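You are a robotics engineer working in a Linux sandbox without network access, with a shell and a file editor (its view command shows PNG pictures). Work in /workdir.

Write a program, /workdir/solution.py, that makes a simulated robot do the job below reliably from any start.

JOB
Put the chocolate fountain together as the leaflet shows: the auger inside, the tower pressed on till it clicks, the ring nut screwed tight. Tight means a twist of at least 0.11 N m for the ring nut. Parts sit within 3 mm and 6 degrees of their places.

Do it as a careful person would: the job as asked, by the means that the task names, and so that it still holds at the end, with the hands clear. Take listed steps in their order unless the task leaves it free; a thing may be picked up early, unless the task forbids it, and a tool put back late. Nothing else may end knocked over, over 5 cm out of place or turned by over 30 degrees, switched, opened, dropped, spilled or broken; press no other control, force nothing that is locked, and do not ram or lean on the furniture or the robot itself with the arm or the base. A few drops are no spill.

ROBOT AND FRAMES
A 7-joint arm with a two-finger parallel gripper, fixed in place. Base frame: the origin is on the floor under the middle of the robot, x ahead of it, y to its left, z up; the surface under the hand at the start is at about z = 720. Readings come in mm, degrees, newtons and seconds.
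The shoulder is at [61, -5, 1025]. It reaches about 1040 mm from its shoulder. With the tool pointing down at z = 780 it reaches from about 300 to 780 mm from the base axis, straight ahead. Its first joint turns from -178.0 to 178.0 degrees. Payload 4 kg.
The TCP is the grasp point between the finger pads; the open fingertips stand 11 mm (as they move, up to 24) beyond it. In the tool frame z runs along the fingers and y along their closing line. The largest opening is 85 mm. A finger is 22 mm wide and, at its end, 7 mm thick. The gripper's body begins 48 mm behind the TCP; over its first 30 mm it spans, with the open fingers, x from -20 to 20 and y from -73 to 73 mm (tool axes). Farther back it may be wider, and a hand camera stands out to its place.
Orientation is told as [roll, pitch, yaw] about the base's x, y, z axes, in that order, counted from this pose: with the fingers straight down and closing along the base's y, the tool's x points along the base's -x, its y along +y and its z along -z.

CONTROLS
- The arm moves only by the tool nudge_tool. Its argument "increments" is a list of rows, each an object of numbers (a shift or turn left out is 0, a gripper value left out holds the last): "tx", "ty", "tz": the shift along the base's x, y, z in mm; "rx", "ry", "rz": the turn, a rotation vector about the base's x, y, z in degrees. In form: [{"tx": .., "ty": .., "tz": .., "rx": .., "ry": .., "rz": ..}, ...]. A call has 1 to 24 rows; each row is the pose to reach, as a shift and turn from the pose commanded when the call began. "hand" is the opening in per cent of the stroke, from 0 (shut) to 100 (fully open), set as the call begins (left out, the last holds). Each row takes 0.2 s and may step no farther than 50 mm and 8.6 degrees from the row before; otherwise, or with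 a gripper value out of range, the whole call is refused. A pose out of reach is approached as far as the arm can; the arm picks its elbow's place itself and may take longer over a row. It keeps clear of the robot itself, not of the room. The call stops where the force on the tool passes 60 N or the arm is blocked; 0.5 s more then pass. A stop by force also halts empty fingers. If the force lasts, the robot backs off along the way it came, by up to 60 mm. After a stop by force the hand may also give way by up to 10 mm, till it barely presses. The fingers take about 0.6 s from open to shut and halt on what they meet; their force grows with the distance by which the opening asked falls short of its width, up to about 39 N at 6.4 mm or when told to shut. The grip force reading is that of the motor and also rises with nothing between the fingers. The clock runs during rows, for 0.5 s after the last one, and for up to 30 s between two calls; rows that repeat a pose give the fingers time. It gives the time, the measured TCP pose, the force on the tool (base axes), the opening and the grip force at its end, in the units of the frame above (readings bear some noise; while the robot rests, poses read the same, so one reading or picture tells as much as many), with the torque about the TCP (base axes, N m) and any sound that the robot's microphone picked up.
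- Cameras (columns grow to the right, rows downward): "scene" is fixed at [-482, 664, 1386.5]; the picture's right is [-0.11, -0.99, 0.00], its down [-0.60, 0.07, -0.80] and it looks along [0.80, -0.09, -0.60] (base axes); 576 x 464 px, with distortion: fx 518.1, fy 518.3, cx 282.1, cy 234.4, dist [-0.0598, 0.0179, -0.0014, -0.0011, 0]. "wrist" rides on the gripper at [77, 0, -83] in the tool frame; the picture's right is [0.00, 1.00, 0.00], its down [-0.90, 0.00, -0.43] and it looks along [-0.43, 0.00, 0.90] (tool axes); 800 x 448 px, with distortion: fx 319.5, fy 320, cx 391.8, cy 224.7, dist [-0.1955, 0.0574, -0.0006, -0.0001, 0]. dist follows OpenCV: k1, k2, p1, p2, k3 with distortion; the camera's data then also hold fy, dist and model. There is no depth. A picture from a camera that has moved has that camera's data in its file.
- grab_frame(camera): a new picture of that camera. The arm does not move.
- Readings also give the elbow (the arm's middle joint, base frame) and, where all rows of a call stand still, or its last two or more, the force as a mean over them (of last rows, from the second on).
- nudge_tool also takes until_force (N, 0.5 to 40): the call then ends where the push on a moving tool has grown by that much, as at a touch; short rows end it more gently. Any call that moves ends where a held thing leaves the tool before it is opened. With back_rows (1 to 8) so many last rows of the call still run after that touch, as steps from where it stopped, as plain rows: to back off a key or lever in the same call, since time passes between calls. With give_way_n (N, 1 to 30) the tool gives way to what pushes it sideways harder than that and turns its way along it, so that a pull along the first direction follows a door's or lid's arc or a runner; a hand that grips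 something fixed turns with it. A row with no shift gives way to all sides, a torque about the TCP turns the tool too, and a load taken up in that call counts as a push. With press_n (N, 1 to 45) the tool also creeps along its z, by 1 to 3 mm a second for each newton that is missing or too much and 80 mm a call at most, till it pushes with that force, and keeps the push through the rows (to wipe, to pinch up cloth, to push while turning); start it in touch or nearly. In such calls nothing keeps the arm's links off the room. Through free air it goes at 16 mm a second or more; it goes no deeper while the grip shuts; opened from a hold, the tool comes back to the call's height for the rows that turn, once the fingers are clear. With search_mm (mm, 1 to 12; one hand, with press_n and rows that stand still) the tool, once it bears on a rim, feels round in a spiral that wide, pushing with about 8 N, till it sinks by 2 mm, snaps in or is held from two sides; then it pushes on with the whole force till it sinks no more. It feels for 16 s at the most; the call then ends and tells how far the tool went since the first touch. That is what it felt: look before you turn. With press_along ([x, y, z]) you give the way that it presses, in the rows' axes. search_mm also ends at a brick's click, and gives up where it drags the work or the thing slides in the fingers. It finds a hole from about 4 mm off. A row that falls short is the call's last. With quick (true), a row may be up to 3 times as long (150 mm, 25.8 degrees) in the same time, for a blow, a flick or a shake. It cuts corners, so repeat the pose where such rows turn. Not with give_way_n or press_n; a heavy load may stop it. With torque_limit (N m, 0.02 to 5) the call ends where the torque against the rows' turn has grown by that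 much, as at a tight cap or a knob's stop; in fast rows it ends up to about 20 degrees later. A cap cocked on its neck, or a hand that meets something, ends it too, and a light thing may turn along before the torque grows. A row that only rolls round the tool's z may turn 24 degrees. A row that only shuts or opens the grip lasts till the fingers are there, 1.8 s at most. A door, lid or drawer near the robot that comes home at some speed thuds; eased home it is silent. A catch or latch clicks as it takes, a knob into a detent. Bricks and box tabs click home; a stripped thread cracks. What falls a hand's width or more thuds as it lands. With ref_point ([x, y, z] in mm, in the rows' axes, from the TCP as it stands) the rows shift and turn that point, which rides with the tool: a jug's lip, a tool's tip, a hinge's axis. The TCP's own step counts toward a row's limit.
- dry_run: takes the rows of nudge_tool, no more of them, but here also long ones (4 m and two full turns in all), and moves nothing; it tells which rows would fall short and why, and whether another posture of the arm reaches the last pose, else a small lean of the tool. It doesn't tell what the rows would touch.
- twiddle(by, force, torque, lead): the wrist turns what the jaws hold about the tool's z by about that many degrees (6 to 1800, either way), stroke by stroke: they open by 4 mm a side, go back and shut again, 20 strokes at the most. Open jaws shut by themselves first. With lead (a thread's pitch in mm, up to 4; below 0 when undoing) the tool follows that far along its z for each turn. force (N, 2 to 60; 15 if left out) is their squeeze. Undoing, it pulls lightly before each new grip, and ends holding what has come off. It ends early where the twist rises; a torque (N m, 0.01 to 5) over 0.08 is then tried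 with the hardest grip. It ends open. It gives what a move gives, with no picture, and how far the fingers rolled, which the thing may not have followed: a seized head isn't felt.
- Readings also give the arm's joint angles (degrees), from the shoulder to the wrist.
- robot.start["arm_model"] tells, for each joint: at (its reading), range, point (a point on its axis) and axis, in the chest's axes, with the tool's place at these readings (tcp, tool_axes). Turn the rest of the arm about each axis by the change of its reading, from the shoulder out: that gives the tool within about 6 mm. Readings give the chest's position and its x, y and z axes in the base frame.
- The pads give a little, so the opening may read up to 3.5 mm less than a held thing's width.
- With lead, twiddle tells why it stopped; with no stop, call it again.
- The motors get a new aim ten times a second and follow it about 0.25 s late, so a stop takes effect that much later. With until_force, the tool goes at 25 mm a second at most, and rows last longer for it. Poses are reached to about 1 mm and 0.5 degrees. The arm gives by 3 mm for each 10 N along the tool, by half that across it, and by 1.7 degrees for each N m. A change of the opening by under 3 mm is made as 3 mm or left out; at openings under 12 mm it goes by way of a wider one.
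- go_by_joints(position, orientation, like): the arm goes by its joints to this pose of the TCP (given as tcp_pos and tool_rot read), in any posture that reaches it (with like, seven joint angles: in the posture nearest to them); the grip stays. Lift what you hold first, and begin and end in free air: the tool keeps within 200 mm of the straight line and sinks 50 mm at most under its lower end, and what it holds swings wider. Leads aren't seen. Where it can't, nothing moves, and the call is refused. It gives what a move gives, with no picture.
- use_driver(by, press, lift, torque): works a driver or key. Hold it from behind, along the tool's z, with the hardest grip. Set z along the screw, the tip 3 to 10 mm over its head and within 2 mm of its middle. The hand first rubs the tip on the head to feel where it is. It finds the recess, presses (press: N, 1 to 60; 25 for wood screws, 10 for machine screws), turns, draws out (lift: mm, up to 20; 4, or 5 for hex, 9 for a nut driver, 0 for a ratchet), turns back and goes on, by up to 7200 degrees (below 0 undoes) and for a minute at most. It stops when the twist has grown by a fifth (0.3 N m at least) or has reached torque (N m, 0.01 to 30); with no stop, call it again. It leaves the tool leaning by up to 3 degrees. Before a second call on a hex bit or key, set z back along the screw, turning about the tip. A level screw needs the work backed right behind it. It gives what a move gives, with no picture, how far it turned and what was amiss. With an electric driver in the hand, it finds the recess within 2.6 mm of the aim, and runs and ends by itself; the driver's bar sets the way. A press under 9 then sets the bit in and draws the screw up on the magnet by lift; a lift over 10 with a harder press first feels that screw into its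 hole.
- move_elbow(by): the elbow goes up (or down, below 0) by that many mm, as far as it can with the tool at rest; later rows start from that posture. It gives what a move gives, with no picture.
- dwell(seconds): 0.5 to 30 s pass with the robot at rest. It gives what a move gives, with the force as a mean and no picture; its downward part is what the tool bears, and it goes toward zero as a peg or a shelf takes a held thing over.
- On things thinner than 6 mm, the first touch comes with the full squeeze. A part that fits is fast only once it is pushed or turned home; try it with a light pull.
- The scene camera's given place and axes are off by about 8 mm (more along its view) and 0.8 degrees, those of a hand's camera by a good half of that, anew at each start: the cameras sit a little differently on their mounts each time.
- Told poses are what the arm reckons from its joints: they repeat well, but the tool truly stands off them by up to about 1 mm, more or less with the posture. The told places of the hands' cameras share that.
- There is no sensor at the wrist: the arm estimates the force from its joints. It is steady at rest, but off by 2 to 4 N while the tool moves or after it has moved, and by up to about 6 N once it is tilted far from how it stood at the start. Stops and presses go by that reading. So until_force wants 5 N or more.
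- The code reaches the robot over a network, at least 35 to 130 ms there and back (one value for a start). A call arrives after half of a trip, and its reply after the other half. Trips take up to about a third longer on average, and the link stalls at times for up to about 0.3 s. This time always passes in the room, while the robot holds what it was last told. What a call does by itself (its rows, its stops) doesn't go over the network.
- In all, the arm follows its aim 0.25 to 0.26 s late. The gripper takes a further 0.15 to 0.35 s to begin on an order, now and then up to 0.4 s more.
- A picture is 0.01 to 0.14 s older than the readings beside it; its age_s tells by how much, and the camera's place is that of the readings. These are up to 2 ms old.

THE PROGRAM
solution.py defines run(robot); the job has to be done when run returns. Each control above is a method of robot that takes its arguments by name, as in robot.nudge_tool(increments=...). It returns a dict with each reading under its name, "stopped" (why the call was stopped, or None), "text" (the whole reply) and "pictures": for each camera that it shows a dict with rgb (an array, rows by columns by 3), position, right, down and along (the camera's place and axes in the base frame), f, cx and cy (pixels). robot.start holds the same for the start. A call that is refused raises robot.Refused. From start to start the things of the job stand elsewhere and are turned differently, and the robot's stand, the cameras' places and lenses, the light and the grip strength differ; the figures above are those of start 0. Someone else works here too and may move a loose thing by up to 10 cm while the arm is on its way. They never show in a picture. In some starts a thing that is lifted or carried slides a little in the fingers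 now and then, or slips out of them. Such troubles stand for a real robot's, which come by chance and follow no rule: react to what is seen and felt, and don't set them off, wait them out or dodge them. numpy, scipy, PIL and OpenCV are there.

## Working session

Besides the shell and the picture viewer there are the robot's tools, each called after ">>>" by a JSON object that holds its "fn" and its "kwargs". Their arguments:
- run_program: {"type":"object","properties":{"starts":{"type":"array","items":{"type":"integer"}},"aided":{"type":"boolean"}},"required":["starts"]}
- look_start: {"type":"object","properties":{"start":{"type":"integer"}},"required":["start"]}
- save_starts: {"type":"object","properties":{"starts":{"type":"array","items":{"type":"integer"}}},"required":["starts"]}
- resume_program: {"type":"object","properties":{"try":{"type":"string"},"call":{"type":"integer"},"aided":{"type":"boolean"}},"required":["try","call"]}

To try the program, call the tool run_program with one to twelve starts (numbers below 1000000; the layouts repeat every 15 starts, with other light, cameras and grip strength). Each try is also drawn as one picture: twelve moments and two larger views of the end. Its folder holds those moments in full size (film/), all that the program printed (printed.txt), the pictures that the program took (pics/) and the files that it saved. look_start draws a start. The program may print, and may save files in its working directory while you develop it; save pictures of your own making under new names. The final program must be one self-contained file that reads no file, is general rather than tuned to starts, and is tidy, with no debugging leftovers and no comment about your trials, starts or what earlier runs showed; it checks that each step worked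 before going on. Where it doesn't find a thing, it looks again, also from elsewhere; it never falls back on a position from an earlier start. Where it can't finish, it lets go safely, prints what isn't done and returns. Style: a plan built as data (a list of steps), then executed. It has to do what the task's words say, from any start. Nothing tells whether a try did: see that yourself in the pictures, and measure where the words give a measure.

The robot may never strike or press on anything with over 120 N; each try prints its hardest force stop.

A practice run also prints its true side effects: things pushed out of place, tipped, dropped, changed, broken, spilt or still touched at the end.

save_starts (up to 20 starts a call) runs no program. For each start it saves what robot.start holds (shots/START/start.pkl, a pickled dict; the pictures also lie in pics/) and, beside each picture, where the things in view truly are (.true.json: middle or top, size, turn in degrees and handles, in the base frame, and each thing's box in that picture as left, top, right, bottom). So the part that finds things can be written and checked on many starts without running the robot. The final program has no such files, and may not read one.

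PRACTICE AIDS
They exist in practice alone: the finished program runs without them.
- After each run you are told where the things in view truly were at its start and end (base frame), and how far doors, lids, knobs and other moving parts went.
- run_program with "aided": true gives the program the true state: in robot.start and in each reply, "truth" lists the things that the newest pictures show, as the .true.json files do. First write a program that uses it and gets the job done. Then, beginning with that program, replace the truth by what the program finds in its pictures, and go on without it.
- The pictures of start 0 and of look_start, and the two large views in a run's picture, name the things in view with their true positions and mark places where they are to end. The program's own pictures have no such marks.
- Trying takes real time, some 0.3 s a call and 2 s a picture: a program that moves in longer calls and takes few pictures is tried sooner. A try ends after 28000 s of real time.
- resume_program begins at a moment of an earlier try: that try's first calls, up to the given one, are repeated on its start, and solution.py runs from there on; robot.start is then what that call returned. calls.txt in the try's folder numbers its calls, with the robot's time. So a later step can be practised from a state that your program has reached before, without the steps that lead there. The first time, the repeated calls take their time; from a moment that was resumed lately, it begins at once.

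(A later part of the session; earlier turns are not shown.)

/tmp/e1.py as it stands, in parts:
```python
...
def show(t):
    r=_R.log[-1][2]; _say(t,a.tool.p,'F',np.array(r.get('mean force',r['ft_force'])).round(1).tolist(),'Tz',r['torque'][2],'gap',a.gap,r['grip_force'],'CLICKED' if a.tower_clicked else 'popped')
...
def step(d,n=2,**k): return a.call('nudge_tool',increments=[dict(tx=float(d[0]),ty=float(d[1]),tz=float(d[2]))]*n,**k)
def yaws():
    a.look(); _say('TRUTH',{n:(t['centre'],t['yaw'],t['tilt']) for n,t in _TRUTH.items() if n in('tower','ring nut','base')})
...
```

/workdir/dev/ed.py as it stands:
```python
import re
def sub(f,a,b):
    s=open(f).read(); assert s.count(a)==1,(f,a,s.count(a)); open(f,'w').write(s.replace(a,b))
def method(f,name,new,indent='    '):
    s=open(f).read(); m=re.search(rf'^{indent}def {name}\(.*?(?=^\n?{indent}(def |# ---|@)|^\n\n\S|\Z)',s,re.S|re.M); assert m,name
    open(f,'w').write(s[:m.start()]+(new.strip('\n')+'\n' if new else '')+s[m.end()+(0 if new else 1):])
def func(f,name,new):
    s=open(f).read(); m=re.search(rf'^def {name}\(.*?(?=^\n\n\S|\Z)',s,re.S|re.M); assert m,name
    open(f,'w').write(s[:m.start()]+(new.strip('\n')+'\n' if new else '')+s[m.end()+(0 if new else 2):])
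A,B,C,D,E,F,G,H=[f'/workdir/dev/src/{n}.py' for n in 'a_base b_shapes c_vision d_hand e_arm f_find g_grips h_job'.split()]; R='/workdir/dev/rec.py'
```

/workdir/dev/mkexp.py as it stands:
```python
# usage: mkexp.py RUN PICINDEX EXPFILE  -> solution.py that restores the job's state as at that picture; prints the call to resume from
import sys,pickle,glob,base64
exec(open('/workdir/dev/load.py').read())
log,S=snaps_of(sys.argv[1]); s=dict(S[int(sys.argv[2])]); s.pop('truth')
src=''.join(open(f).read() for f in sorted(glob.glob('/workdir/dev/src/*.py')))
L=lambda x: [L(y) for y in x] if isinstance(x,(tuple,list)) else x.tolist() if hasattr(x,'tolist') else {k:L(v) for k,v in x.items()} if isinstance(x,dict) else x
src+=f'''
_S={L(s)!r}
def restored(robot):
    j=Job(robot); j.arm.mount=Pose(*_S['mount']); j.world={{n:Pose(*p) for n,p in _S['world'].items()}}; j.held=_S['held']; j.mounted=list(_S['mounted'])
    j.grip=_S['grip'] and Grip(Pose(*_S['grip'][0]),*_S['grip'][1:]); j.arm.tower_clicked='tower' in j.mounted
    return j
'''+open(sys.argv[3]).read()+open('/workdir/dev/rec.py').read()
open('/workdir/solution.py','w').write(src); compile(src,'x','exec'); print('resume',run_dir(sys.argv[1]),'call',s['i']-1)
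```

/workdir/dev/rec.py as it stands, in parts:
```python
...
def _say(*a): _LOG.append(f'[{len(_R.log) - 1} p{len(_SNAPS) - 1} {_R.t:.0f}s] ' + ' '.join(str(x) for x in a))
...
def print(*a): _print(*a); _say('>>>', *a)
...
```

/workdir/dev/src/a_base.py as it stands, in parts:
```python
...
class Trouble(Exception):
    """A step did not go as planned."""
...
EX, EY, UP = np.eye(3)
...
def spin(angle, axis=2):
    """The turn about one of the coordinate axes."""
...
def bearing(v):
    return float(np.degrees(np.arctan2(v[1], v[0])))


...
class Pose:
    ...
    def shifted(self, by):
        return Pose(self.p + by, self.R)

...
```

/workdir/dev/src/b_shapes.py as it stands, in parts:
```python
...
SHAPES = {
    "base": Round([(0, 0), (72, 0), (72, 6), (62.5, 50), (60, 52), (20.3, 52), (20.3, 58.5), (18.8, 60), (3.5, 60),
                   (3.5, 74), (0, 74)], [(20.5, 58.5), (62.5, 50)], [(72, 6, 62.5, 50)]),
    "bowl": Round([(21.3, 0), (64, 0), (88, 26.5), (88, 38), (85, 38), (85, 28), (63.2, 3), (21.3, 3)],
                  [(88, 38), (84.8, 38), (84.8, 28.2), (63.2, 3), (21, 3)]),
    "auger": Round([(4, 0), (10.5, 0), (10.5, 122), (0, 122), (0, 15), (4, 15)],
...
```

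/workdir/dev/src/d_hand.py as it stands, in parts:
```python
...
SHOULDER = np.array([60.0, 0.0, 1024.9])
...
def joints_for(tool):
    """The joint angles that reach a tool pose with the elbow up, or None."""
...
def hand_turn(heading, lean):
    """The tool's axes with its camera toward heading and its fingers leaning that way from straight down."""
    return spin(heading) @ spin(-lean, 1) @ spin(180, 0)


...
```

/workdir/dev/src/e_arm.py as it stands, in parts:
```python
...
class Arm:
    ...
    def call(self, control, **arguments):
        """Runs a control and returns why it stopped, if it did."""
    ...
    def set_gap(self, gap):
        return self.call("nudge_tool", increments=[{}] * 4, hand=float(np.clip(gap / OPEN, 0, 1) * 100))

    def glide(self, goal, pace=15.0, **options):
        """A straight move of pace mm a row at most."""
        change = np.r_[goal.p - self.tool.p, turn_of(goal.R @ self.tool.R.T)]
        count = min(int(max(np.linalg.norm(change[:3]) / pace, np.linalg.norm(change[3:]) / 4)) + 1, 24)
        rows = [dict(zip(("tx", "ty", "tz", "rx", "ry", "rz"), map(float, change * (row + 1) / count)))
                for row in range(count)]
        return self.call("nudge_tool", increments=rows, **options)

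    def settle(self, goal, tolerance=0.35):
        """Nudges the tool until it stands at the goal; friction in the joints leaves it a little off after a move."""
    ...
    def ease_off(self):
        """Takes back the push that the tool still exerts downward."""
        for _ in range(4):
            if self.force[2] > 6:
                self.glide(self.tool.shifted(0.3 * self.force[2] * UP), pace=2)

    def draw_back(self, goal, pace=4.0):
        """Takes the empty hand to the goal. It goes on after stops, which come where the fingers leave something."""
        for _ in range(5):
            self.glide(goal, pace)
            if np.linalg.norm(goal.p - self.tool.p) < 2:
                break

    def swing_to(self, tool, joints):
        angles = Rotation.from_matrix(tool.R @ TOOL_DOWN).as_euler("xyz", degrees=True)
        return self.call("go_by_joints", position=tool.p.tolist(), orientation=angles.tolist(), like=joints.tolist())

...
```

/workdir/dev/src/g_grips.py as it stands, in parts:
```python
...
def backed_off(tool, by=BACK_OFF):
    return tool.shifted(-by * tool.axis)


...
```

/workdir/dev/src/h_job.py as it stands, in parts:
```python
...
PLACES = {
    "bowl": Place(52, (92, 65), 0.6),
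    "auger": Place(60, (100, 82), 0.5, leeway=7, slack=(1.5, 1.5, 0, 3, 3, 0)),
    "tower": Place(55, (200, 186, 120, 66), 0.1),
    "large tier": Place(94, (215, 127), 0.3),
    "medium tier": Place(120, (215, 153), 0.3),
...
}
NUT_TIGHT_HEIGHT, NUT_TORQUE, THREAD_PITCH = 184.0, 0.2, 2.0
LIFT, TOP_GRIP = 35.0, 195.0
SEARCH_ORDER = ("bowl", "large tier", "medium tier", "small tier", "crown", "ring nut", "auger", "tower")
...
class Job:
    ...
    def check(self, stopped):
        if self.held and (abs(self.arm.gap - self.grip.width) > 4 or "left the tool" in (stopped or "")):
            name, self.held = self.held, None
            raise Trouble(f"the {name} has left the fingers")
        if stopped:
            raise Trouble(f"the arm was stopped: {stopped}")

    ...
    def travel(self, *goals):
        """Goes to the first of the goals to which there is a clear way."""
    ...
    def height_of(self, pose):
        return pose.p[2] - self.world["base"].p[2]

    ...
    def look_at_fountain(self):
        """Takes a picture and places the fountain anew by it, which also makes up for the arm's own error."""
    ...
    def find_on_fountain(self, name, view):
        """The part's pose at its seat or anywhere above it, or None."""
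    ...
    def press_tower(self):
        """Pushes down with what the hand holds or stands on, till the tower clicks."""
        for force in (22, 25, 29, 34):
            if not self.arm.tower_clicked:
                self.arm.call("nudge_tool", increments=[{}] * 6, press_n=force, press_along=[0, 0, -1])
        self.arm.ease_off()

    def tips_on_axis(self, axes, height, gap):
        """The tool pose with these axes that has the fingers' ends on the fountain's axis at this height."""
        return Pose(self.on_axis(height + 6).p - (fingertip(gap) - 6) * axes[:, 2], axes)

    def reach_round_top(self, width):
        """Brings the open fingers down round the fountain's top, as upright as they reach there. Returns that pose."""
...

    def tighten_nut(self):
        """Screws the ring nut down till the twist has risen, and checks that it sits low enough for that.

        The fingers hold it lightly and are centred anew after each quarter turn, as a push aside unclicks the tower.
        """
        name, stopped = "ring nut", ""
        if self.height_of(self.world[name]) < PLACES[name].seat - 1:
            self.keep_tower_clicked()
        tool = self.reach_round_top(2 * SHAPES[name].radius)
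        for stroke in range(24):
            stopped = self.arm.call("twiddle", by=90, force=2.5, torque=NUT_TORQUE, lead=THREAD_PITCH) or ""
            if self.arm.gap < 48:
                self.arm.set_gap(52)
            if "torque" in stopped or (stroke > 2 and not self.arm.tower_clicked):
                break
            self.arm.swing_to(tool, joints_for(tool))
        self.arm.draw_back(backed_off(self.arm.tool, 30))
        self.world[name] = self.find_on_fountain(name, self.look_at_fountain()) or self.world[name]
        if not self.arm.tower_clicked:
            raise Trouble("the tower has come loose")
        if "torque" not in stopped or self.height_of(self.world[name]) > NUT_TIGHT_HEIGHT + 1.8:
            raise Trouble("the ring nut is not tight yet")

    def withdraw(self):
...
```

```bash
cd /workdir; cut -c1-200 runs/024_start15/log.txt | sed "s/'ring nut.*'base'/b/; s/Tz.*gap//" | grep -v TOUCH | grep -v "left the tool"
```

```text
[20 p0 673s] nudge_tool heard snap |  [323.5, 633.6, 938.8] [-2.8, -0.9, 18.9] 46.7 
[23 p0 680s] TROUBLE the tower does not click
[23 p0 680s] done [323.4 633.4 968.6] F [-1.7, 1.1, 2.6]  50.9 0.0 popped
[25 p1 681s] TRUTH {'tower': ([322.0, 633.0, 855.0], -143.0, 0), b: ([322.0, 633.0, 763.0], -45.0, 0)}
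[43 p2 708s] nudge_tool heard snap |  [325.6, 634.8, 937.7] [-0.5, 2.0, 19.8] 46.4 
[48 p2 714s] TROUBLE the tower does not click
[48 p2 714s] done [324.  633.  969.1] F [-2.3, -0.7, 2.6]  50.5 0.1 popped
[50 p3 715s] TRUTH {'tower': ([322.0, 633.0, 854.0], -144.0, 0), b: ([322.0, 633.0, 763.0], -45.0, 0)}
[67 p4 741s] nudge_tool heard snap |  [323.3, 633.8, 938.3] [-2.0, -0.4, 19.3] 48.6 
[73 p4 748s] done [323.7 633.7 969.7] F [-0.8, 1.1, 1.7]  50.5 0.2 CLICKED
[75 p5 749s] TRUTH {'tower': ([322.0, 633.0, 854.0], -145.0, 0), b: ([322.0, 633.0, 763.0], -45.0, 0)}
[85 p6 763s] gripped [322.4 633.7 944.2] F [-2.7, -0.4, 1.9]  38.8 0.6 CLICKED
[86 p6 764s] side [322.5 633.7 944.2] F [-3.8, -0.3, 1.9]  38.8 1.0 CLICKED
[87 p6 766s] side [322.5 633.9 944.2] F [-3.6, -1.6, 2.0]  39.1 1.3 CLICKED
[88 p6 767s] side [321.8 635.  944.3] F [-2.4, -0.6, 2.0]  38.8 0.5 CLICKED
[89 p6 768s] side [321.7 635.1 944.3] F [-1.6, 0.4, 1.9]  38.8 0.1 CLICKED
[90 p6 769s] side [320.9 636.2 944.4] F [-1.4, 1.1, 1.8]  38.8 0.1 CLICKED
[91 p6 770s] side [320.7 636.2 944.3] F [-0.4, 1.1, 1.6]  38.8 1.5 CLICKED
[93 p6 774s] left [324.  633.7 974.5] F [-2.3, -0.1, 1.6]  50.2 0.0 CLICKED
[93 p6 774s] done [324.  633.7 974.5] F [-2.3, -0.1, 1.6]  50.2 0.0 CLICKED
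[95 p7 776s] TRUTH {'tower': ([322.0, 633.0, 854.0], -145.0, 0), b: ([322.0, 633.0, 763.0], -45.0, 0)}
[105 p8 790s] nudge_tool heard pop |  [323.2, 633.6, 944.2] [-1.8, 2.6, 4.6] 38.8 
[105 p8 790s] gripped [323.2 633.6 944.2] F [-1.6, 2.1, 4.1]  38.8 1.7 popped
[107 p8 794s] left [323.5 634.2 974.8] F [-2.5, 0.5, 2.6]  50.5 0.1 popped
[124 p9 820s] nudge_tool heard snap |  [320.2, 633.1, 930.2] [-7.9, -4.2, 15.9] 62.7 
[130 p9 828s] done [323.1 633.8 969.5] F [-1.9, 1.7, 1.0]  51.3 0.1 CLICKED
[132 p10 829s] TRUTH {'tower': ([322.0, 633.0, 854.0], -145.0, 0), b: ([322.0, 633.0, 763.0], -45.0, 0)}
[142 p11 843s] gripped [322.4 633.8 943.7] F [-1.6, -0.3, 3.2]  38.4 1.1 CLICKED
[143 p11 844s] side [322.5 633.8 943.7] F [-3.0, 0.0, 3.2]  38.4 0.8 CLICKED
[144 p11 846s] side [322.9 632.8 944.1] F [-3.0, 1.2, 1.8]  38.4 1.1 CLICKED
[145 p11 847s] side [323.3 631.7 944. ] F [-2.8, 1.8, 2.2]  38.8 1.1 CLICKED
[146 p11 848s] side [323.3 631.7 944. ] F [-2.7, 1.6, 2.0]  38.8 1.0 CLICKED
[147 p11 849s] side [323.6 631.  943.7] F [-1.7, 3.1, 2.7]  38.8 1.7 CLICKED
[148 p11 850s] side [323.6 630.4 943.8] F [-0.4, 2.6, 2.6]  38.4 1.4 CLICKED
[150 p11 855s] left [323.5 633.6 973.7] F [-0.4, -0.9, 3.3]  50.5 0.1 CLICKED
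[150 p11 855s] done [323.5 633.6 973.7] F [-0.4, -0.9, 3.3]  50.5 0.1 CLICKED
[152 p12 856s] TRUTH {'tower': ([322.0, 633.0, 854.0], -145.0, 0), b: ([322.0, 633.0, 763.0], -45.0, 0)}
[162 p13 870s] gripped [322.7 633.7 943.6] F [-1.3, 0.8, 1.4]  38.8 1.2 CLICKED
[163 p13 872s] nudge_tool heard pop |  [324.2, 633.3, 943.7] [-2.9, -0.8, 1.6] 38.8 
[163 p13 872s] side [324.2 633.3 943.7] F [-2.6, -0.2, 1.9]  38.8 0.1 popped
[165 p13 876s] left [324.1 634.2 974.2] F [0.8, 1.1, 1.8]  50.9 0.0 popped
[182 p14 900s] nudge_tool heard snap |  [323.0, 634.7, 938.2] [-2.2, -1.0, 21.2] 49.0 
[187 p14 907s] done [323.3 633.9 969.3] F [-1.7, -0.7, 2.7]  50.5 0.0 CLICKED
[189 p15 908s] TRUTH {'tower': ([322.0, 633.0, 854.0], -145.0, 0), b: ([322.0, 633.0, 763.0], -45.0, 0)}
[199 p16 922s] gripped [322.6 634.  944.3] F [-4.7, 0.4, 3.5]  38.8 1.0 CLICKED
[200 p16 923s] side [322.6 633.9 944.3] F [-5.7, 0.4, 3.1]  38.8 1.2 CLICKED
[201 p16 925s] side [322.7 634.1 944.2] F [-5.6, -0.8, 2.8]  38.8 1.0 CLICKED
[202 p16 926s] nudge_tool heard pop |  [324.7, 635.7, 944.7] [-2.2, -1.9, 5.0] 38.8 
[202 p16 926s] side [324.7 635.7 944.7] F [-2.2, -1.6, 4.8]  38.8 1.4 popped
[204 p16 930s] left [323.2 633.8 973.1] F [-1.3, 0.4, 2.0]  49.8 0.1 popped
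[221 p17 955s] nudge_tool heard snap |  [323.2, 634.1, 938.3] [-1.4, -1.3, 22.8] 49.0 
[227 p17 962s] done [323.4 633.6 969.7] F [-1.4, 1.8, 2.5]  50.9 0.1 CLICKED
[229 p18 963s] TRUTH {'tower': ([322.0, 633.0, 854.0], -145.0, 0), b: ([322.0, 633.0, 763.0], -45.0, 0)}
[239 p19 977s] gripped [322.9 633.1 944.2] F [-2.6, 0.4, 3.9]  38.8 2.7 CLICKED
[240 p19 978s] side [322.9 633.2 944.2] F [-2.9, -1.2, 3.7]  38.8 3.0 CLICKED
[241 p19 980s] side [322.9 633.2 944.2] F [-2.9, -1.3, 3.8]  38.8 2.5 CLICKED
[242 p19 981s] nudge_tool heard pop |  [322.3, 635.2, 944.2] [-0.8, 0.4, 2.5] 38.8 
[242 p19 981s] side [322.3 635.2 944.2] F [-0.8, 0.3, 2.5]  38.8 2.8 popped
[244 p19 985s] left [323.2 634.3 974.4] F [-0.1, 1.7, 2.8]  50.5 0.1 popped
[244 p19 985s] CPU 16 s
```

```bash
cd /workdir; export OMP_NUM_THREADS=1 OPENBLAS_NUM_THREADS=1; cat > dev/calls.py <<'E'
import sys,pickle,glob,numpy as np
log,S=pickle.load(open(sorted(glob.glob(f'/workdir/runs/*{sys.argv[1]}*'))[-1]+'/snaps.pkl','rb'))
for a in sys.argv[2:]:
  lo,hi=map(int,a.split('-'))
  for i in range(lo,hi+1):
    n,kw,r=log[i]
    if n in('grab_frame','dwell') or isinstance(r,str): continue
    k={a:(round(b,1) if isinstance(b,float) else b) for a,b in kw.items() if a not in('increments','like','position','orientation','press_along')}
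    inc=kw.get('increments'); inc=inc and (len(inc),[round(inc[-1].get(c,0),1) for c in('tx','ty','tz')])
    print(i,n[:5],inc or '',k or '',r['tcp_pos'],'F',r['ft_force'],r['finger_gap'],r['grip_force'],r.get('heard') or '',(r['stopped'] or '').replace('the force on the tool changed by as much as was asked', 'TOUCH')[:45])
  print()
E
python3 dev/calls.py 024 11-23 41-48 121-126
```

```text
11 nudge (4, [0, 0, 0]) {'hand': 44.7} [323.7, 633.0, 944.2] F [-1.7, -0.3, 2.2] 39.1 17.6  
12 nudge (3, [0.0, 0.1, 4.9])  [323.7, 632.9, 946.9] F [-0.9, 0.0, -1.0] 39.1 17.7  
13 nudge (2, [0.0, 0.2, 2.2])  [323.7, 633.5, 951.3] F [-1.9, -0.2, 0.9] 39.1 17.1  
14 nudge (2, [0.0, -0.4, -2.2])  [323.7, 632.9, 948.1] F [-0.5, -0.2, -0.1] 39.1 17.5  
15 nudge (3, [0.0, 0.2, -2.0])  [324.0, 633.1, 947.1] F [-0.7, -0.4, -1.4] 39.1 17.2  
16 nudge (4, [0, 0, 0]) {'hand': 58.8} [323.9, 633.1, 947.0] F [-0.8, -1.0, 2.6] 50.5 0.0  
17 nudge (1, [-0.2, -0.0, -0.4])  [323.3, 632.9, 946.3] F [-1.2, 0.1, 3.1] 50.5 0.2  
18 nudge (4, [0, 0, 0]) {'hand': 58.8} [323.3, 632.9, 946.4] F [-1.3, 0.0, 3.2] 50.5 0.1  
19 nudge (9, [0.4, 0.2, -12.8]) {'until_force': 5} [324.3, 633.2, 939.5] F [0.9, 1.5, 3.4] 50.9 0.1  stopped in row 9: TOUCH; the commanded pose n
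20 nudge (6, [0, 0, 0]) {'press_n': 22} [323.5, 633.6, 938.8] F [-2.8, -0.9, 18.9] 46.7 4.0 snap 
21 nudge (3, [0.0, 0.0, 5.7])  [325.0, 633.5, 937.8] F [3.4, 3.5, 9.2] 48.6 9.9  
22 nudge (2, [0.0, 0.0, 2.8])  [325.7, 633.4, 938.4] F [-2.0, -0.1, 3.3] 52.1 0.4 pop stopped in row 2: the held thing left the too
23 nudge (8, [-2.0, -0.3, 31.2])  [323.4, 633.4, 968.6] F [-1.7, 1.1, 2.6] 50.9 0.0  

41 nudge (4, [0, 0, 0]) {'hand': 58.8} [323.5, 633.4, 946.6] F [-1.2, 1.2, 2.0] 50.2 0.2  
42 nudge (9, [0.2, 0.2, -13.5]) {'until_force': 5} [324.1, 633.2, 939.3] F [-0.5, 0.2, 2.4] 50.2 0.5  stopped in row 9: TOUCH; the commanded pose n
43 nudge (6, [0, 0, 0]) {'press_n': 22} [325.6, 634.8, 937.7] F [-0.5, 2.0, 19.8] 46.4 2.9 snap 
44 nudge (3, [0.0, 0.0, 5.9])  [324.6, 634.5, 936.4] F [-0.2, 1.7, 13.5] 49.8 5.1  
45 nudge (3, [0.0, 0.0, 4.0])  [324.6, 634.7, 937.3] F [0.6, 2.2, 8.8] 48.3 2.8  
46 nudge (2, [0.0, 0.0, 2.6])  [324.8, 634.7, 937.8] F [0.7, 3.3, 5.5] 47.9 1.1  
47 nudge (8, [-1.1, -1.1, 31.3])  [323.8, 633.2, 945.6] F [-0.7, 1.8, 3.6] 50.5 0.0 pop stopped in row 4: the held thing left the too
48 nudge (6, [-0.1, 0.4, 23.5])  [324.0, 633.0, 969.1] F [-2.3, -0.7, 2.6] 50.5 0.1  

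121 nudge (1, [0.1, 0.5, 0.6])  [323.6, 634.6, 947.4] F [-2.0, 1.2, 2.8] 49.8 0.0  
122 nudge (4, [0, 0, 0]) {'hand': 58.8} [323.5, 634.5, 947.3] F [-1.9, 1.3, 2.8] 49.8 0.1  
123 nudge (10, [-0.0, -0.4, -13.5]) {'until_force': 5} [324.1, 634.3, 937.7] F [-2.0, 1.6, 6.9] 50.2 0.5  
124 nudge (6, [0, 0, 0]) {'press_n': 22} [320.2, 633.1, 930.2] F [-7.9, -4.2, 15.9] 62.7 7.4 snap 
125 nudge (3, [0.0, 0.0, 4.8])  [324.3, 634.4, 936.2] F [-0.4, 1.2, 14.8] 50.2 6.4  
126 nudge (3, [0.0, 0.0, 4.4])  [324.3, 634.6, 936.7] F [-0.2, 1.9, 10.5] 48.6 3.5  
```

```bash
cd /workdir; export OMP_NUM_THREADS=1 OPENBLAS_NUM_THREADS=1; cat > /tmp/p.py <<'E'
exec(open('/workdir/dev/ed.py').read())
method(H,'keep_tower_clicked','''
    def keep_tower_clicked(self):
        """Clicks the tower home again if it was heard to come loose: it is lifted over its catch, then pressed."""
        if self.arm.tower_clicked:
            return
        name, width = ("ring nut", 40) if "ring nut" in self.mounted else ("tower", 30)
        top, spread = self.height_of(self.world[name]) + SHAPES[name].height, width - 14
        tool = self.reach_round_top(width)
        self.arm.set_gap(width + 4)
        self.arm.set_gap(width - 3)
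        self.arm.draw_back(tool.shifted(5 * UP), pace=2)
        self.arm.glide(tool.shifted(2 * UP), pace=1)
        self.arm.set_gap(width + 10)
        above = self.tips_on_axis(tool.R, top + 8, spread)
        self.arm.draw_back(above)
        self.arm.set_gap(spread)
        self.arm.settle(above)
        self.arm.glide(above.shifted(-13 * UP), pace=1.5, until_force=5)
        self.press_tower()
        self.arm.draw_back(above.shifted(10 * UP))
        if not self.arm.tower_clicked:
            raise Trouble("the tower does not click")
''')
E
python3 /tmp/p.py; cat dev/e0.py > /tmp/e1.py; cat >> /tmp/e1.py <<'E'
def run(robot):
    global j,a
    j=restored(robot); a=j.arm; a.tower_clicked=False
    for k in range(10):
        try: j.keep_tower_clicked()
        except Trouble as t: _say('TROUBLE',t)
        show('done')
        if not a.tower_clicked: continue
        tool=j.reach_round_top(40)
        a.set_gap(44); a.set_gap(36)
        for m in range(6):
            if a.tower_clicked: step(spin(70*k)[:,0]*1.0,3)
        a.set_gap(50); a.draw_back(tool.shifted(30*UP)); show('left')
    yaws()
E
python3 dev/mkexp.py 020_start15 60 /tmp/e1.py
```

```text
resume /workdir/runs/020_start15 call 361
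```

>>> {"fn": "resume_program", "kwargs": {"try": "020_start15", "call": 361, "aided": true}}

```text
start 15: the program ran to its end; ended at 1093 s after 295 calls; force stops 0; side effects: none; picture: runs/025_start15/film.png
truly, at the start (base frame, mm): crown middle [2.0, 691.0, 731.0], turned 21.0 degrees; fountain bowl middle [177.0, 778.0, 745.0], turned -45.0 degrees; auger middle [460.0, 559.0, 787.0], turned -45.0 degrees; large tier middle [421.0, 392.0, 739.0], turned -45.0 degrees; medium tier middle [145.0, 626.0, 739.0], turned -45.0 degrees; small tier middle [265.0, 455.0, 739.0], turned 13.0 degrees; fountain tower middle [544.0, 439.0, 748.0], turned 160.0 degrees; ring nut middle [331.0, 328.0, 734.0], turned -134.0 degrees
truly, at the end (base frame, mm): crown middle [324.0, 636.0, 912.0], turned -44.0 degrees; fountain bowl middle [323.0, 636.0, 797.0], turned -93.0 degrees; auger middle [323.0, 635.0, 847.0], turned -43.0 degrees; large tier middle [324.0, 636.0, 833.0], turned 110.0 degrees; medium tier middle [324.0, 636.0, 859.0], turned -90.0 degrees; small tier middle [324.0, 636.0, 885.0], turned -152.0 degrees; fountain tower middle [324.0, 636.0, 854.0], turned -145.0 degrees; ring nut middle [324.0, 636.0, 924.0], turned -83.0 degrees; fountain base middle [323.0, 635.0, 763.0], turned -45.0 degrees; chocolate fountain kit board middle [290.0, 602.0, 730.0], turned -45.0 degrees; chocolate fountain leaflet middle [437.0, 834.0, 853.0], turned -44.0 degrees
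```

```bash
cd /workdir; cut -c1-200 runs/025_start15/log.txt | sed "s/'ring nut.*'base'/b/; s/Tz.*gap//; s/stopped in row.*tool//" | grep -v "heard None"
```

```text
[33 p0 691s] TROUBLE the tower does not click
[33 p0 691s] done [323.8 633.  980.6] F [-0.7, 0.5, 2.8]  25.5 0.1 popped
[64 p1 736s] TROUBLE the tower does not click
[64 p1 736s] done [323.1 634.1 980.3] F [-1.0, -0.2, 1.4]  26.2 0.0 popped
[95 p2 781s] TROUBLE the tower does not click
[95 p2 781s] done [323.3 634.2 980.3] F [-1.3, 0.6, 1.3]  27.4 0.0 popped
[121 p3 822s] TROUBLE the tower does not click
[121 p3 822s] done [323.5 634.1 980.6] F [-1.4, -0.1, 1.3]  26.2 0.2 popped
[149 p4 864s] TROUBLE the tower does not click
[149 p4 864s] done [324.1 633.5 980.4] F [-1.4, 0.1, 1.9]  25.8 0.0 popped
[175 p5 907s] TROUBLE the tower does not click
[175 p5 907s] done [323.4 633.7 979.9] F [-0.7, -0.5, 2.3]  25.8 0.1 popped
[200 p6 948s] TROUBLE the tower does not click
[200 p6 948s] done [323.2 633.9 980.2] F [-1.4, 0.4, 2.7]  25.8 0.1 popped
[232 p7 996s] TROUBLE the tower does not click
[232 p7 996s] done [324.  634.1 979.8] F [-1.1, 1.7, 0.9]  26.2 0.0 popped
[262 p8 1044s] TROUBLE the tower does not click
[262 p8 1044s] done [324.  634.8 980. ] F [-1.0, -0.1, 1.0]  27.0 0.1 popped
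[293 p9 1092s] TROUBLE the tower does not click
[293 p9 1092s] done [324.3 634.5 979.8] F [-0.6, 0.7, 2.9]  25.8 0.1 popped
[295 p10 1093s] TRUTH {'tower': ([324.0, 636.0, 854.0], -145.0, 0), b: ([323.0, 635.0, 763.0], -45.0, 0)}
[295 p10 1093s] CPU 13 s
```

```bash
cd /workdir; python3 dev/calls.py 025 9-33 40-56
```

```text
9 go_by   [323.5, 633.0, 944.4] F [-0.8, 0.5, 3.0] 49.8 0.1  
10 nudge (4, [0, 0, 0]) {'hand': 51.8} [323.5, 633.0, 944.4] F [-0.8, 0.5, 3.0] 43.7 0.0  
11 nudge (4, [0, 0, 0]) {'hand': 43.5} [323.2, 633.0, 944.5] F [-1.4, 0.3, 2.9] 39.1 18.3  
12 nudge (3, [0.6, 0.4, 4.8])  [324.6, 633.8, 947.3] F [-1.3, 1.7, 0.1] 39.1 18.3  
13 nudge (2, [-0.8, -0.4, 2.0])  [323.7, 634.0, 950.1] F [-0.4, 2.2, 0.6] 39.1 18.1  
14 nudge (4, [0.1, -0.6, -3.8])  [323.9, 633.3, 947.2] F [-1.7, 0.5, -0.7] 39.1 18.3  
15 nudge (4, [0, 0, 0]) {'hand': 58.8} [323.7, 633.3, 947.1] F [-3.1, 1.3, 1.1] 50.5 0.1  
16 nudge (6, [0.1, 0.1, 23.5])  [323.5, 633.3, 970.7] F [-2.0, 0.3, 2.8] 50.5 0.0  
17 nudge (4, [0, 0, 0]) {'hand': 30.6} [323.3, 633.2, 970.7] F [-1.0, 0.3, 2.1] 25.5 0.2  
18 nudge (1, [0.5, 0.2, -0.1])  [324.5, 632.9, 970.9] F [0.8, 1.9, 2.4] 25.5 0.0  
19 nudge (1, [-0.7, 0.5, -0.3])  [323.3, 633.5, 970.0] F [-0.5, -0.1, 4.0] 25.5 0.0  
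20 nudge (1, [0.5, -0.1, 0.6])  [324.4, 633.4, 970.4] F [-1.0, 0.1, 5.1] 25.5 0.1  
21 nudge (1, [-0.6, 0.0, 0.2])  [323.2, 633.2, 971.5] F [-1.8, 0.1, 3.5] 25.5 0.0  
22 nudge (1, [0.6, 0.2, -0.9])  [324.0, 633.6, 970.1] F [-1.2, -0.7, 2.8] 25.5 0.1  
23 nudge (9, [-0.2, -0.2, -12.5]) {'until_force': 5} [323.9, 633.6, 960.7] F [-1.3, 0.7, 6.3] 25.5 0.0  
24 nudge (6, [0, 0, 0]) {'press_n': 22} [323.5, 633.3, 959.4] F [-1.6, -1.8, 20.7] 25.8 1.2  
25 nudge (6, [0, 0, 0]) {'press_n': 25} [323.6, 633.3, 959.3] F [-1.9, -2.8, 25.3] 26.2 2.1  
26 nudge (6, [0, 0, 0]) {'press_n': 29} [323.6, 633.4, 959.3] F [-2.1, -3.6, 28.9] 26.2 3.0  
27 nudge (6, [0, 0, 0]) {'press_n': 34} [323.6, 633.4, 959.2] F [-2.6, -4.5, 33.7] 27.0 3.8  
28 nudge (6, [0.0, 0.0, 10.1])  [323.6, 633.5, 959.4] F [-1.7, -2.0, 22.2] 25.8 1.1  
29 nudge (4, [0.0, 0.0, 6.7])  [323.8, 633.7, 959.5] F [-1.4, -1.2, 15.7] 25.5 0.3  
30 nudge (3, [0.0, 0.0, 4.7])  [323.8, 633.8, 959.6] F [-1.2, -0.4, 9.7] 25.5 0.1  
31 nudge (2, [0.0, 0.0, 2.9])  [323.8, 633.8, 959.7] F [-1.2, -0.3, 6.3] 25.5 0.3  
32 nudge (6, [-0.0, -0.4, 20.9])  [324.0, 633.3, 978.0] F [0.5, 0.6, 2.1] 25.5 0.1  
33 nudge (1, [-0.2, 0.1, 2.6])  [323.8, 633.0, 980.6] F [-0.7, 0.5, 2.8] 25.5 0.1  

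40 nudge (10, [-0.3, 1.2, -38.5]) {'until_force': 10} [322.6, 634.4, 944.7] F [-1.3, 0.4, 1.0] 50.5 0.0  
41 go_by   [323.7, 634.2, 944.0] F [-1.7, 0.4, 2.2] 50.5 0.1  
42 nudge (4, [0, 0, 0]) {'hand': 51.8} [323.7, 634.2, 944.1] F [-1.7, 0.5, 2.1] 44.5 0.1  
43 nudge (4, [0, 0, 0]) {'hand': 43.5} [323.5, 634.2, 944.2] F [-1.9, 0.4, 2.4] 39.1 18.3  
44 nudge (3, [0.3, -0.0, 5.0])  [323.7, 634.3, 947.2] F [-1.4, 1.7, 0.9] 39.1 17.2  
45 nudge (2, [0.1, -0.1, -1.0])  [324.8, 634.4, 947.8] F [-1.7, 1.5, -0.4] 39.1 17.6  
46 nudge (4, [0, 0, 0]) {'hand': 58.8} [324.5, 633.8, 948.0] F [-2.7, -0.5, 2.1] 50.5 0.2  
47 nudge (6, [-0.7, 0.4, 22.5])  [323.1, 634.9, 970.1] F [-1.5, 1.1, 2.5] 50.5 0.1  
48 nudge (4, [0, 0, 0]) {'hand': 30.6} [323.1, 634.8, 970.2] F [-1.5, 1.0, 2.5] 26.2 0.0  
49 nudge (1, [0.7, -0.6, 0.3])  [324.2, 633.7, 971.3] F [-1.3, 0.9, 3.4] 26.2 0.1  
50 nudge (1, [-0.4, 0.5, -0.8])  [323.9, 633.8, 970.2] F [-1.2, 0.2, 2.4] 26.2 0.1  
51 nudge (1, [-0.1, 0.4, 0.3])  [323.7, 635.0, 970.7] F [-0.8, 2.1, 1.3] 26.2 0.0  
52 nudge (1, [0.1, -0.8, -0.2])  [323.2, 633.7, 970.4] F [-0.3, 0.9, 3.4] 26.2 0.1  
53 nudge (1, [0.6, 0.5, 0.1])  [324.5, 634.8, 970.2] F [-1.4, 0.7, 2.8] 26.2 0.2  
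54 nudge (9, [-0.7, -0.6, -12.7]) {'until_force': 5} [323.8, 633.9, 960.8] F [-1.0, -0.2, 7.3] 26.2 0.1  
55 nudge (6, [0, 0, 0]) {'press_n': 22} [321.1, 633.3, 959.8] F [-6.0, -2.8, 18.3] 17.1 2.6  
56 nudge (6, [0, 0, 0]) {'press_n': 25} [322.8, 633.5, 959.2] F [-2.6, -1.6, 26.5] 24.3 1.9  
```

```bash
cd /workdir; export OMP_NUM_THREADS=1 OPENBLAS_NUM_THREADS=1; cat dev/e0.py > /tmp/e1.py; cat >> /tmp/e1.py <<'E'
def run(robot):
    global j,a
    j=restored(robot); a=j.arm; a.tower_clicked=False
    for k in range(10):
        tool=j.reach_round_top(40)
        sp=(43,45)[k%2]
        a.set_gap(sp)
        a.glide(j.tips_on_axis(tool.R,186,sp),pace=1.5,until_force=5); show('touch')
        for f in (22,26):
            if not a.tower_clicked: a.call("nudge_tool", increments=[{}] * 6, press_n=f, press_along=[0, 0, -1]); show(f'press {f}')
        a.ease_off(); show('eased'); a.draw_back(tool.shifted(30*UP)); show('done')
        if not a.tower_clicked: continue
        tool=j.reach_round_top(40)
        a.set_gap(44); a.set_gap(36)
        for m in range(6):
            if a.tower_clicked: step(spin(70*k)[:,0]*1.0,3)
        a.set_gap(50); a.draw_back(tool.shifted(30*UP)); show('left')
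    yaws()
E
python3 dev/mkexp.py 020_start15 60 /tmp/e1.py
```

```text
resume /workdir/runs/020_start15 call 361
```

>>> {"fn": "resume_program", "kwargs": {"try": "020_start15", "call": 361, "aided": true}}

```text
start 15: the program ran to its end; ended at 1006 s after 244 calls; force stops 0; side effects: none; picture: runs/026_start15/film.png
truly, at the start (base frame, mm): crown middle [2.0, 691.0, 731.0], turned 21.0 degrees; fountain bowl middle [177.0, 778.0, 745.0], turned -45.0 degrees; auger middle [460.0, 559.0, 787.0], turned -45.0 degrees; large tier middle [421.0, 392.0, 739.0], turned -45.0 degrees; medium tier middle [145.0, 626.0, 739.0], turned -45.0 degrees; small tier middle [265.0, 455.0, 739.0], turned 13.0 degrees; fountain tower middle [544.0, 439.0, 748.0], turned 160.0 degrees; ring nut middle [331.0, 328.0, 734.0], turned -134.0 degrees
truly, at the end (base frame, mm): crown middle [322.0, 633.0, 912.0], turned -44.0 degrees; fountain bowl middle [322.0, 634.0, 797.0], turned -93.0 degrees; auger middle [322.0, 634.0, 847.0], turned -40.0 degrees; large tier middle [323.0, 634.0, 833.0], turned 112.0 degrees; medium tier middle [323.0, 634.0, 859.0], turned -88.0 degrees; small tier middle [322.0, 633.0, 885.0], turned -150.0 degrees; fountain tower middle [322.0, 634.0, 854.0], turned -143.0 degrees; ring nut middle [322.0, 634.0, 924.0], turned -82.0 degrees; fountain base middle [322.0, 634.0, 763.0], turned -45.0 degrees; chocolate fountain kit board middle [290.0, 601.0, 730.0], turned -45.0 degrees; chocolate fountain leaflet middle [437.0, 834.0, 853.0], turned -44.0 degrees
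```

```bash
cd /workdir; cut -c1-200 runs/026_start15/log.txt | sed "s/'ring nut.*'base'/b/; s/Tz.*gap//; s/stopped in row.*tool//" | grep -v "heard None"
```

```text
[11 p0 660s] touch [324.2 633.7 939.4] F [-0.6, 0.9, 3.3]  42.9 0.1 popped
[12 p0 662s] nudge_tool heard snap |  [323.6, 634.0, 938.7] [-0.9, -0.2, 20.5] 46.0 
[12 p0 662s] press 22 [323.6 634.  938.7] F [-1.8, -1.5, 18.9]  46.0 0.1 CLICKED
[16 p0 667s] eased [323.4 633.9 940. ] F [-0.8, 0.9, 5.2]  41.4 0.8 CLICKED
[17 p0 668s] nudge_tool heard pop |  [324.6, 633.4, 949.6] [-1.4, 1.9, 3.6] 44.1 
[18 p0 670s] done [324.  633.7 974.9] F [-1.4, 0.6, 2.5]  44.1 0.1 popped
[28 p1 685s] touch [323.4 633.5 938.9] F [-1.4, 1.6, 2.2]  45.2 0.0 popped
[29 p1 687s] nudge_tool heard snap |  [323.7, 633.9, 938.9] [-2.1, -0.2, 22.9] 43.7 
[29 p1 687s] press 22 [323.7 633.9 938.9] F [-2.7, -1.3, 18.4]  43.7 4.3 CLICKED
[33 p1 692s] eased [323.4 633.4 939.3] F [-1.1, 1.6, 5.9]  43.7 0.2 CLICKED
[35 p1 694s] done [324.  633.4 973.3] F [-2.1, 1.5, 1.6]  43.3 0.0 CLICKED
[45 p2 709s] nudge_tool heard pop |  [323.4, 633.5, 944.6] [-3.3, -0.6, 3.2] 39.1 
[47 p2 713s] left [323.7 633.7 973.9] F [-2.4, 1.7, 3.5]  50.5 0.0 popped
[57 p3 727s] touch [323.5 634.1 939.4] F [-1.9, 1.1, 2.9]  43.7 0.0 popped
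[58 p3 730s] nudge_tool heard snap |  [323.1, 633.9, 939.5] [-3.1, -1.0, 21.5] 41.0 
[58 p3 730s] press 22 [323.1 633.9 939.5] F [-2.2, -0.8, 18.5]  41.0 4.2 CLICKED
[62 p3 734s] eased [322.6 633.9 939.8] F [-3.0, 1.2, 4.8]  39.9 0.5 CLICKED
[63 p3 736s] nudge_tool heard pop |  [324.0, 633.4, 949.0] [-2.0, -0.1, 0.4] 39.9 
[64 p3 738s] done [323.8 633.4 973.9] F [-1.7, -1.1, 2.2]  42.9 0.1 popped
[74 p4 752s] touch [322.6 633.2 938.9] F [-1.8, -0.5, 3.5]  45.2 0.5 popped
[75 p4 755s] nudge_tool heard snap |  [323.8, 634.1, 939.1] [-2.8, -3.7, 23.1] 43.3 
[75 p4 755s] press 22 [323.8 634.1 939.1] F [-2.6, -3.2, 18.9]  43.3 3.9 CLICKED
[79 p4 759s] eased [323.6 633.8 939.5] F [-1.8, 1.3, 4.2]  42.9 0.1 CLICKED
[80 p4 762s] done [323.4 633.1 972.3] F [-1.0, 1.0, 2.7]  46.0 0.1 CLICKED
[90 p5 776s] nudge_tool heard pop |  [323.6, 633.9, 945.1] [-1.4, -0.4, 4.6] 39.1 
[92 p5 780s] left [323.  633.3 974.2] F [-1.2, 0.4, 1.4]  50.5 0.0 popped
[102 p6 794s] touch [323.6 633.9 939.3] F [-2.8, -0.6, 3.4]  43.7 0.5 popped
[103 p6 797s] nudge_tool heard snap |  [323.2, 634.2, 939.6] [-4.2, -2.4, 22.5] 40.3 
[103 p6 797s] press 22 [323.2 634.2 939.6] F [-3.5, -2.9, 18.6]  40.3 4.0 CLICKED
[107 p6 802s] eased [323.  634.  939.9] F [-4.1, 0.1, 4.5]  39.9 2.4 CLICKED
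[108 p6 802s] nudge_tool heard pop |  [324.4, 633.2, 947.6] [-1.7, -0.2, 1.3] 43.7 
[109 p6 804s] done [323.1 633.8 974.3] F [-0.8, 0.7, 2.1]  43.3 0.1 popped
[119 p7 820s] touch [323.1 633.7 939. ] F [-3.7, 1.4, 3.4]  45.2 0.3 popped
[120 p7 822s] nudge_tool heard snap |  [322.9, 633.8, 939.4] [-2.6, -1.2, 22.4] 42.6 
[120 p7 822s] press 22 [322.9 633.8 939.4] F [-3.4, -1.3, 18.2]  42.6 4.3 CLICKED
[124 p7 826s] eased [323.5 633.7 939.9] F [-1.8, -1.3, 4.9]  40.7 1.2 CLICKED
[126 p7 829s] done [323.4 634.  973.6] F [-2.4, -0.7, 2.5]  44.8 0.0 CLICKED
[136 p8 844s] nudge_tool heard pop |  [323.7, 633.6, 944.0] [-2.2, -0.8, 0.8] 39.1 
[138 p8 848s] left [323.  633.8 974.1] F [0.4, 0.8, 2.4]  50.5 0.0 popped
[148 p9 862s] nudge_tool heard snap | stopped in row 7: TOUCH [323.8, 633.9, 939.6] [-1.8, 0.4, 2.3] 43.3 
[148 p9 862s] touch [323.8 633.9 939.6] F [-1.8, 0.4, 2.3]  43.3 0.1 CLICKED
[148 p9 862s] eased [323.8 633.9 939.6] F [-1.8, 0.4, 2.3]  43.3 0.1 CLICKED
[149 p9 864s] done [324.7 634.9 974.1] F [-1.5, 0.8, 0.4]  43.3 0.1 CLICKED
[159 p10 879s] nudge_tool heard pop |  [323.7, 634.1, 944.1] [-2.1, 0.3, 1.1] 39.1 
[161 p10 883s] left [323.6 633.6 974.3] F [-1.0, 0.0, 1.9]  50.5 0.1 popped
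[171 p11 898s] touch [324.  634.2 939. ] F [-0.9, -0.2, 2.3]  45.2 0.1 popped
[172 p11 900s] nudge_tool heard snap |  [323.8, 634.0, 938.8] [-3.8, -3.0, 22.7] 46.0 
[172 p11 900s] press 22 [323.8 634.  938.8] F [-2.8, -2.7, 17.7]  46.0 8.1 CLICKED
[176 p11 905s] eased [323.7 634.2 939.9] F [-1.7, 2.0, 4.7]  41.0 0.1 CLICKED
[178 p11 908s] done [324.  634.7 973.5] F [-1.9, 0.8, 1.0]  44.8 0.0 CLICKED
[188 p12 923s] nudge_tool heard pop |  [323.4, 633.8, 944.4] [-3.5, -0.9, 4.2] 38.8 
[190 p12 927s] left [324.  634.5 973.7] F [-1.2, 0.3, 2.0]  50.2 0.0 popped
[200 p13 941s] touch [323.6 634.1 939.3] F [-2.4, -0.6, 2.8]  43.3 0.0 popped
[201 p13 944s] nudge_tool heard snap |  [323.6, 634.5, 939.4] [-2.9, -1.8, 21.5] 41.4 
[201 p13 944s] press 22 [323.6 634.5 939.4] F [-3.0, -1.8, 17.9]  41.4 3.3 CLICKED
[205 p13 948s] eased [323.3 634.2 939.7] F [-1.9, 1.9, 4.7]  40.7 0.5 CLICKED
[207 p13 951s] done [324.1 634.  973.6] F [-1.4, 1.0, 0.3]  43.7 0.0 CLICKED
[217 p14 965s] nudge_tool heard pop |  [323.8, 634.2, 944.4] [-2.1, 2.0, 3.1] 38.8 
[219 p14 969s] left [323.5 634.2 974. ] F [-3.5, 0.1, 1.5]  50.2 0.1 popped
[229 p15 984s] nudge_tool heard snap | stopped in row 7: TOUCH [323.9, 633.8, 939.5] [-3.2, -1.5, 3.6] 45.2 
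[229 p15 984s] touch [323.9 633.8 939.5] F [-3.2, -1.5, 3.6]  45.2 0.2 CLICKED
[229 p15 984s] eased [323.9 633.8 939.5] F [-3.2, -1.5, 3.6]  45.2 0.2 CLICKED
[230 p15 986s] done [323.2 634.7 974.1] F [-1.2, -0.5, 2.1]  45.2 0.1 CLICKED
[240 p16 1001s] nudge_tool heard pop |  [323.3, 633.9, 944.5] [-3.1, 2.1, 1.5] 38.8 
[242 p16 1005s] left [323.9 634.  973.6] F [-1.2, 1.0, 0.9]  50.2 0.0 popped
[244 p17 1006s] TRUTH {'tower': ([322.0, 634.0, 854.0], -143.0, 0), b: ([322.0, 634.0, 763.0], -45.0, 0)}
[244 p17 1006s] CPU 21 s
```

```bash
cd /workdir; export OMP_NUM_THREADS=1 OPENBLAS_NUM_THREADS=1
cat > /tmp/p.py <<'E'
exec(open('/workdir/dev/ed.py').read())
method(H,'reach_round_top','''
    def reach_top(self, height, gap):
        """Brings the fingers' ends to this height on the fountain's axis, as upright as they reach there."""
        out = bearing(self.world["base"].p - SHOULDER)
        for lean, twist in product((0, 1, 2, 3, 4, 6, 8), (-45, -20, -70, 0, 30)):
            axes = hand_turn(out, lean) @ spin(twist)
            hovers = [self.tips_on_axis(hand_turn(out, lean + more) @ spin(twist), 235, gap) for more in (0, 2, 4, 7)]
            if joints_for(self.tips_on_axis(axes, height + 3, gap)) is not None and any(map(self.route_to, hovers)):
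                self.arm.set_gap(gap)
                self.travel(*hovers)
                self.look_at_fountain()
                tool = self.tips_on_axis(axes, height, gap)
                self.check(self.arm.glide(tool, pace=4, until_force=10))
                self.arm.swing_to(tool, joints_for(tool))
                return tool
        raise Trouble("the fountain's top is out of reach")
''')
method(H,'keep_tower_clicked','''
    def keep_tower_clicked(self):
        """Presses the tower home again if it was heard to come loose: on its top, or beside the nut on the crown."""
        if not self.arm.tower_clicked:
            name, gap = ("crown", 45.5) if "ring nut" in self.mounted else ("tower", 17)
            tool = self.reach_top(PLACES[name].seat + SHAPES[name].height + 6, gap)
            self.arm.glide(tool.shifted(-11 * UP), pace=1.5, until_force=5)
            self.press_tower()
            self.arm.draw_back(tool.shifted(25 * UP))
        if not self.arm.tower_clicked:
            raise Trouble("the tower does not click")
''')
sub(H,'for force in (22, 25, 29, 34):','for force in (12, 22, 26, 32):')
sub(H,'NUT_TIGHT_HEIGHT, NUT_TORQUE, THREAD_PITCH = 184.0, 0.2, 2.0\nLIFT, TOP_GRIP = 35.0, 195.0','NUT_TIGHT_HEIGHT, NUT_GRIP_HEIGHT, NUT_TORQUE, THREAD_PITCH = 184.0, 197.0, 0.2, 2.0\nLIFT = 35.0')
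method(H,'tighten_nut','''
    def tighten_nut(self):
        """Screws the ring nut down till the twist has risen, and checks that it sits low enough for that.

        The fingers hold it lightly and are centred anew after each quarter turn, as a push aside unclicks the tower.
        """
        name, stopped = "ring nut", ""
        self.keep_tower_clicked()
        tool = self.reach_top(NUT_GRIP_HEIGHT, 50)
        for _ in range(24):
            stopped = self.arm.call("twiddle", by=90, force=2.5, torque=NUT_TORQUE, lead=THREAD_PITCH) or ""
            if self.arm.gap < 48:
                self.arm.set_gap(52)
            if "torque" in stopped or not self.arm.tower_clicked:
                break
            self.arm.swing_to(tool, joints_for(tool))
        self.arm.draw_back(backed_off(self.arm.tool, 30))
        self.world[name] = self.find_on_fountain(name, self.look_at_fountain()) or self.world[name]
        if not self.arm.tower_clicked:
            raise Trouble("the tower has come loose")
        if "torque" not in stopped or self.height_of(self.world[name]) > NUT_TIGHT_HEIGHT + 1.8:
            raise Trouble("the ring nut is not tight yet")
''')
E
python3 /tmp/p.py; for s in 17 19; do grep -n "TAKE auger" -A12 runs/020_start$s/log.txt | cut -c1-200 | head -14; done
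```

```text
14:[71 p15 137s] TAKE auger cost 0 lean 0 open 37 [-3. 44.  0. 77.  0. 58.  3.]
15-[75 p16 144s]   close look [0.1 0.1 0. ] 0.3deg ERR [ 1.5 -1.2  0.4] tilt 0/0
16-[83 p17 154s]   grip [-0.3  0.  -0. ] 1.0deg sup 0.65 at [  45.2 -149.    34.3] tilt 0.9 ERR [ 0.6 -1.   0.5] tilt 1/1
17-[83 p17 154s]   gap 20.8
18-[88 p18 160s]   grip [-92.1   0.8 -26.9] 47.0deg sup 0.76 at [-90.9 -16.1 127.6] tilt 47.2 ERR [-46.   -8.9   8.5] tilt 47/0
19-[95 p19 168s]   grip [ 0.2 -0.   0.2] 0.3deg sup 0.67 at [  1.6   0.4 100.1] tilt 0.6 ERR [-36.1  -7.1 -28.2] tilt 1/47
20-[98 p19 172s]   lower [ 0.1 -0.4 99.8] -> [-0.4 -0.1 81.4] F [-1.3 -2.2 -1. ]
21-[100 p20 172s]   grip [-5.4 -4.7 -5.9] 3.9deg sup 0.71 at [-8.8  3.  81.8] tilt 3.8 ERR [-43.4  -8.1 -28.7] tilt 4/47
22-[103 p21 175s]   grip [-3.8 -4.9 -4.7] 2.0deg sup 0.88 at [-6.8  4.7 82.1] tilt 2.2 ERR [-48.1  -7.1 -29.4] tilt 2/48
23-[105 p21 180s]   lower [ 0.5 -0.1 82.2] -> [-0.4 -0.8 52.4] F [-0.6 -3.  -1.8]
24-[109 p22 185s]   SEAT auger None  ERR [ 0.  -2.2  0.7] tilt 0/0
25-[109 p22 185s] >>> stand the auger on the shaft: the auger is not on the fountain
26-[139 p31 247s] SEARCHED {'auger': False}
18:[82 p17 148s] TAKE auger cost 0 lean 0 open 37 [ 2. 58.  0. 47.  0. 74. -2.]
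19-[86 p18 154s]   close look [0.  0.1 0. ] 0.4deg ERR [0.7 0.5 0.2] tilt 0/0
20-[92 p19 164s]   grip [-0.2  0.7 -0. ] 0.4deg sup 0.71 at [  44.7 -149.2   34.2] tilt 0.2 ERR [-0.  -0.3 -0.4] tilt 0/0
21-[92 p19 164s]   gap 20.8
22-[97 p20 171s]   grip [-70.7   8.7  -5.1] 34.7deg sup 0.78 at [-68.6 -21.  105.5] tilt 34.7 ERR [-34.9  -9.8  -4.9] tilt 35/0
23-[104 p21 178s]   grip [ 0.2 -0.4  0.2] 0.3deg sup 0.70 at [ 1.5  0.5 98.8] tilt 0.1 ERR [-25.   -7.2 -24.6] tilt 0/35
24-[110 p21 184s]   lower [ -0.3   0.4 100.2] -> [ 0.1 -0.5 81.6] F [ 0.9  1.2 -2. ]
25-[112 p22 185s]   grip [-0.2  0.  -0.1] 0.0deg sup 0.71 at [ 0.2 -0.4 81.9] tilt 0.3 ERR [-24.6  -7.9 -25.5] tilt 0/35
26-[113 p22 189s]   lower [ 0.2 -0.4 81.9] -> [-0.5  0.1 52.7] F [ 1.1  2.  -1.3]
27-[117 p23 194s]   SEAT auger ('[-7.4  5.4  0.3] 6.0deg', '0.47') ERR [-6.8 25.1 53.7] tilt 6/91 ERR [-0.1 -0.6  0.7] tilt 0/0
28-[117 p23 194s] >>> stand the auger on the shaft: the auger does not sit right
29-[146 p32 251s] SEARCHED {'auger': False}
30-[146 p32 251s] >>> stand the auger on the shaft: the auger is not to be seen
```

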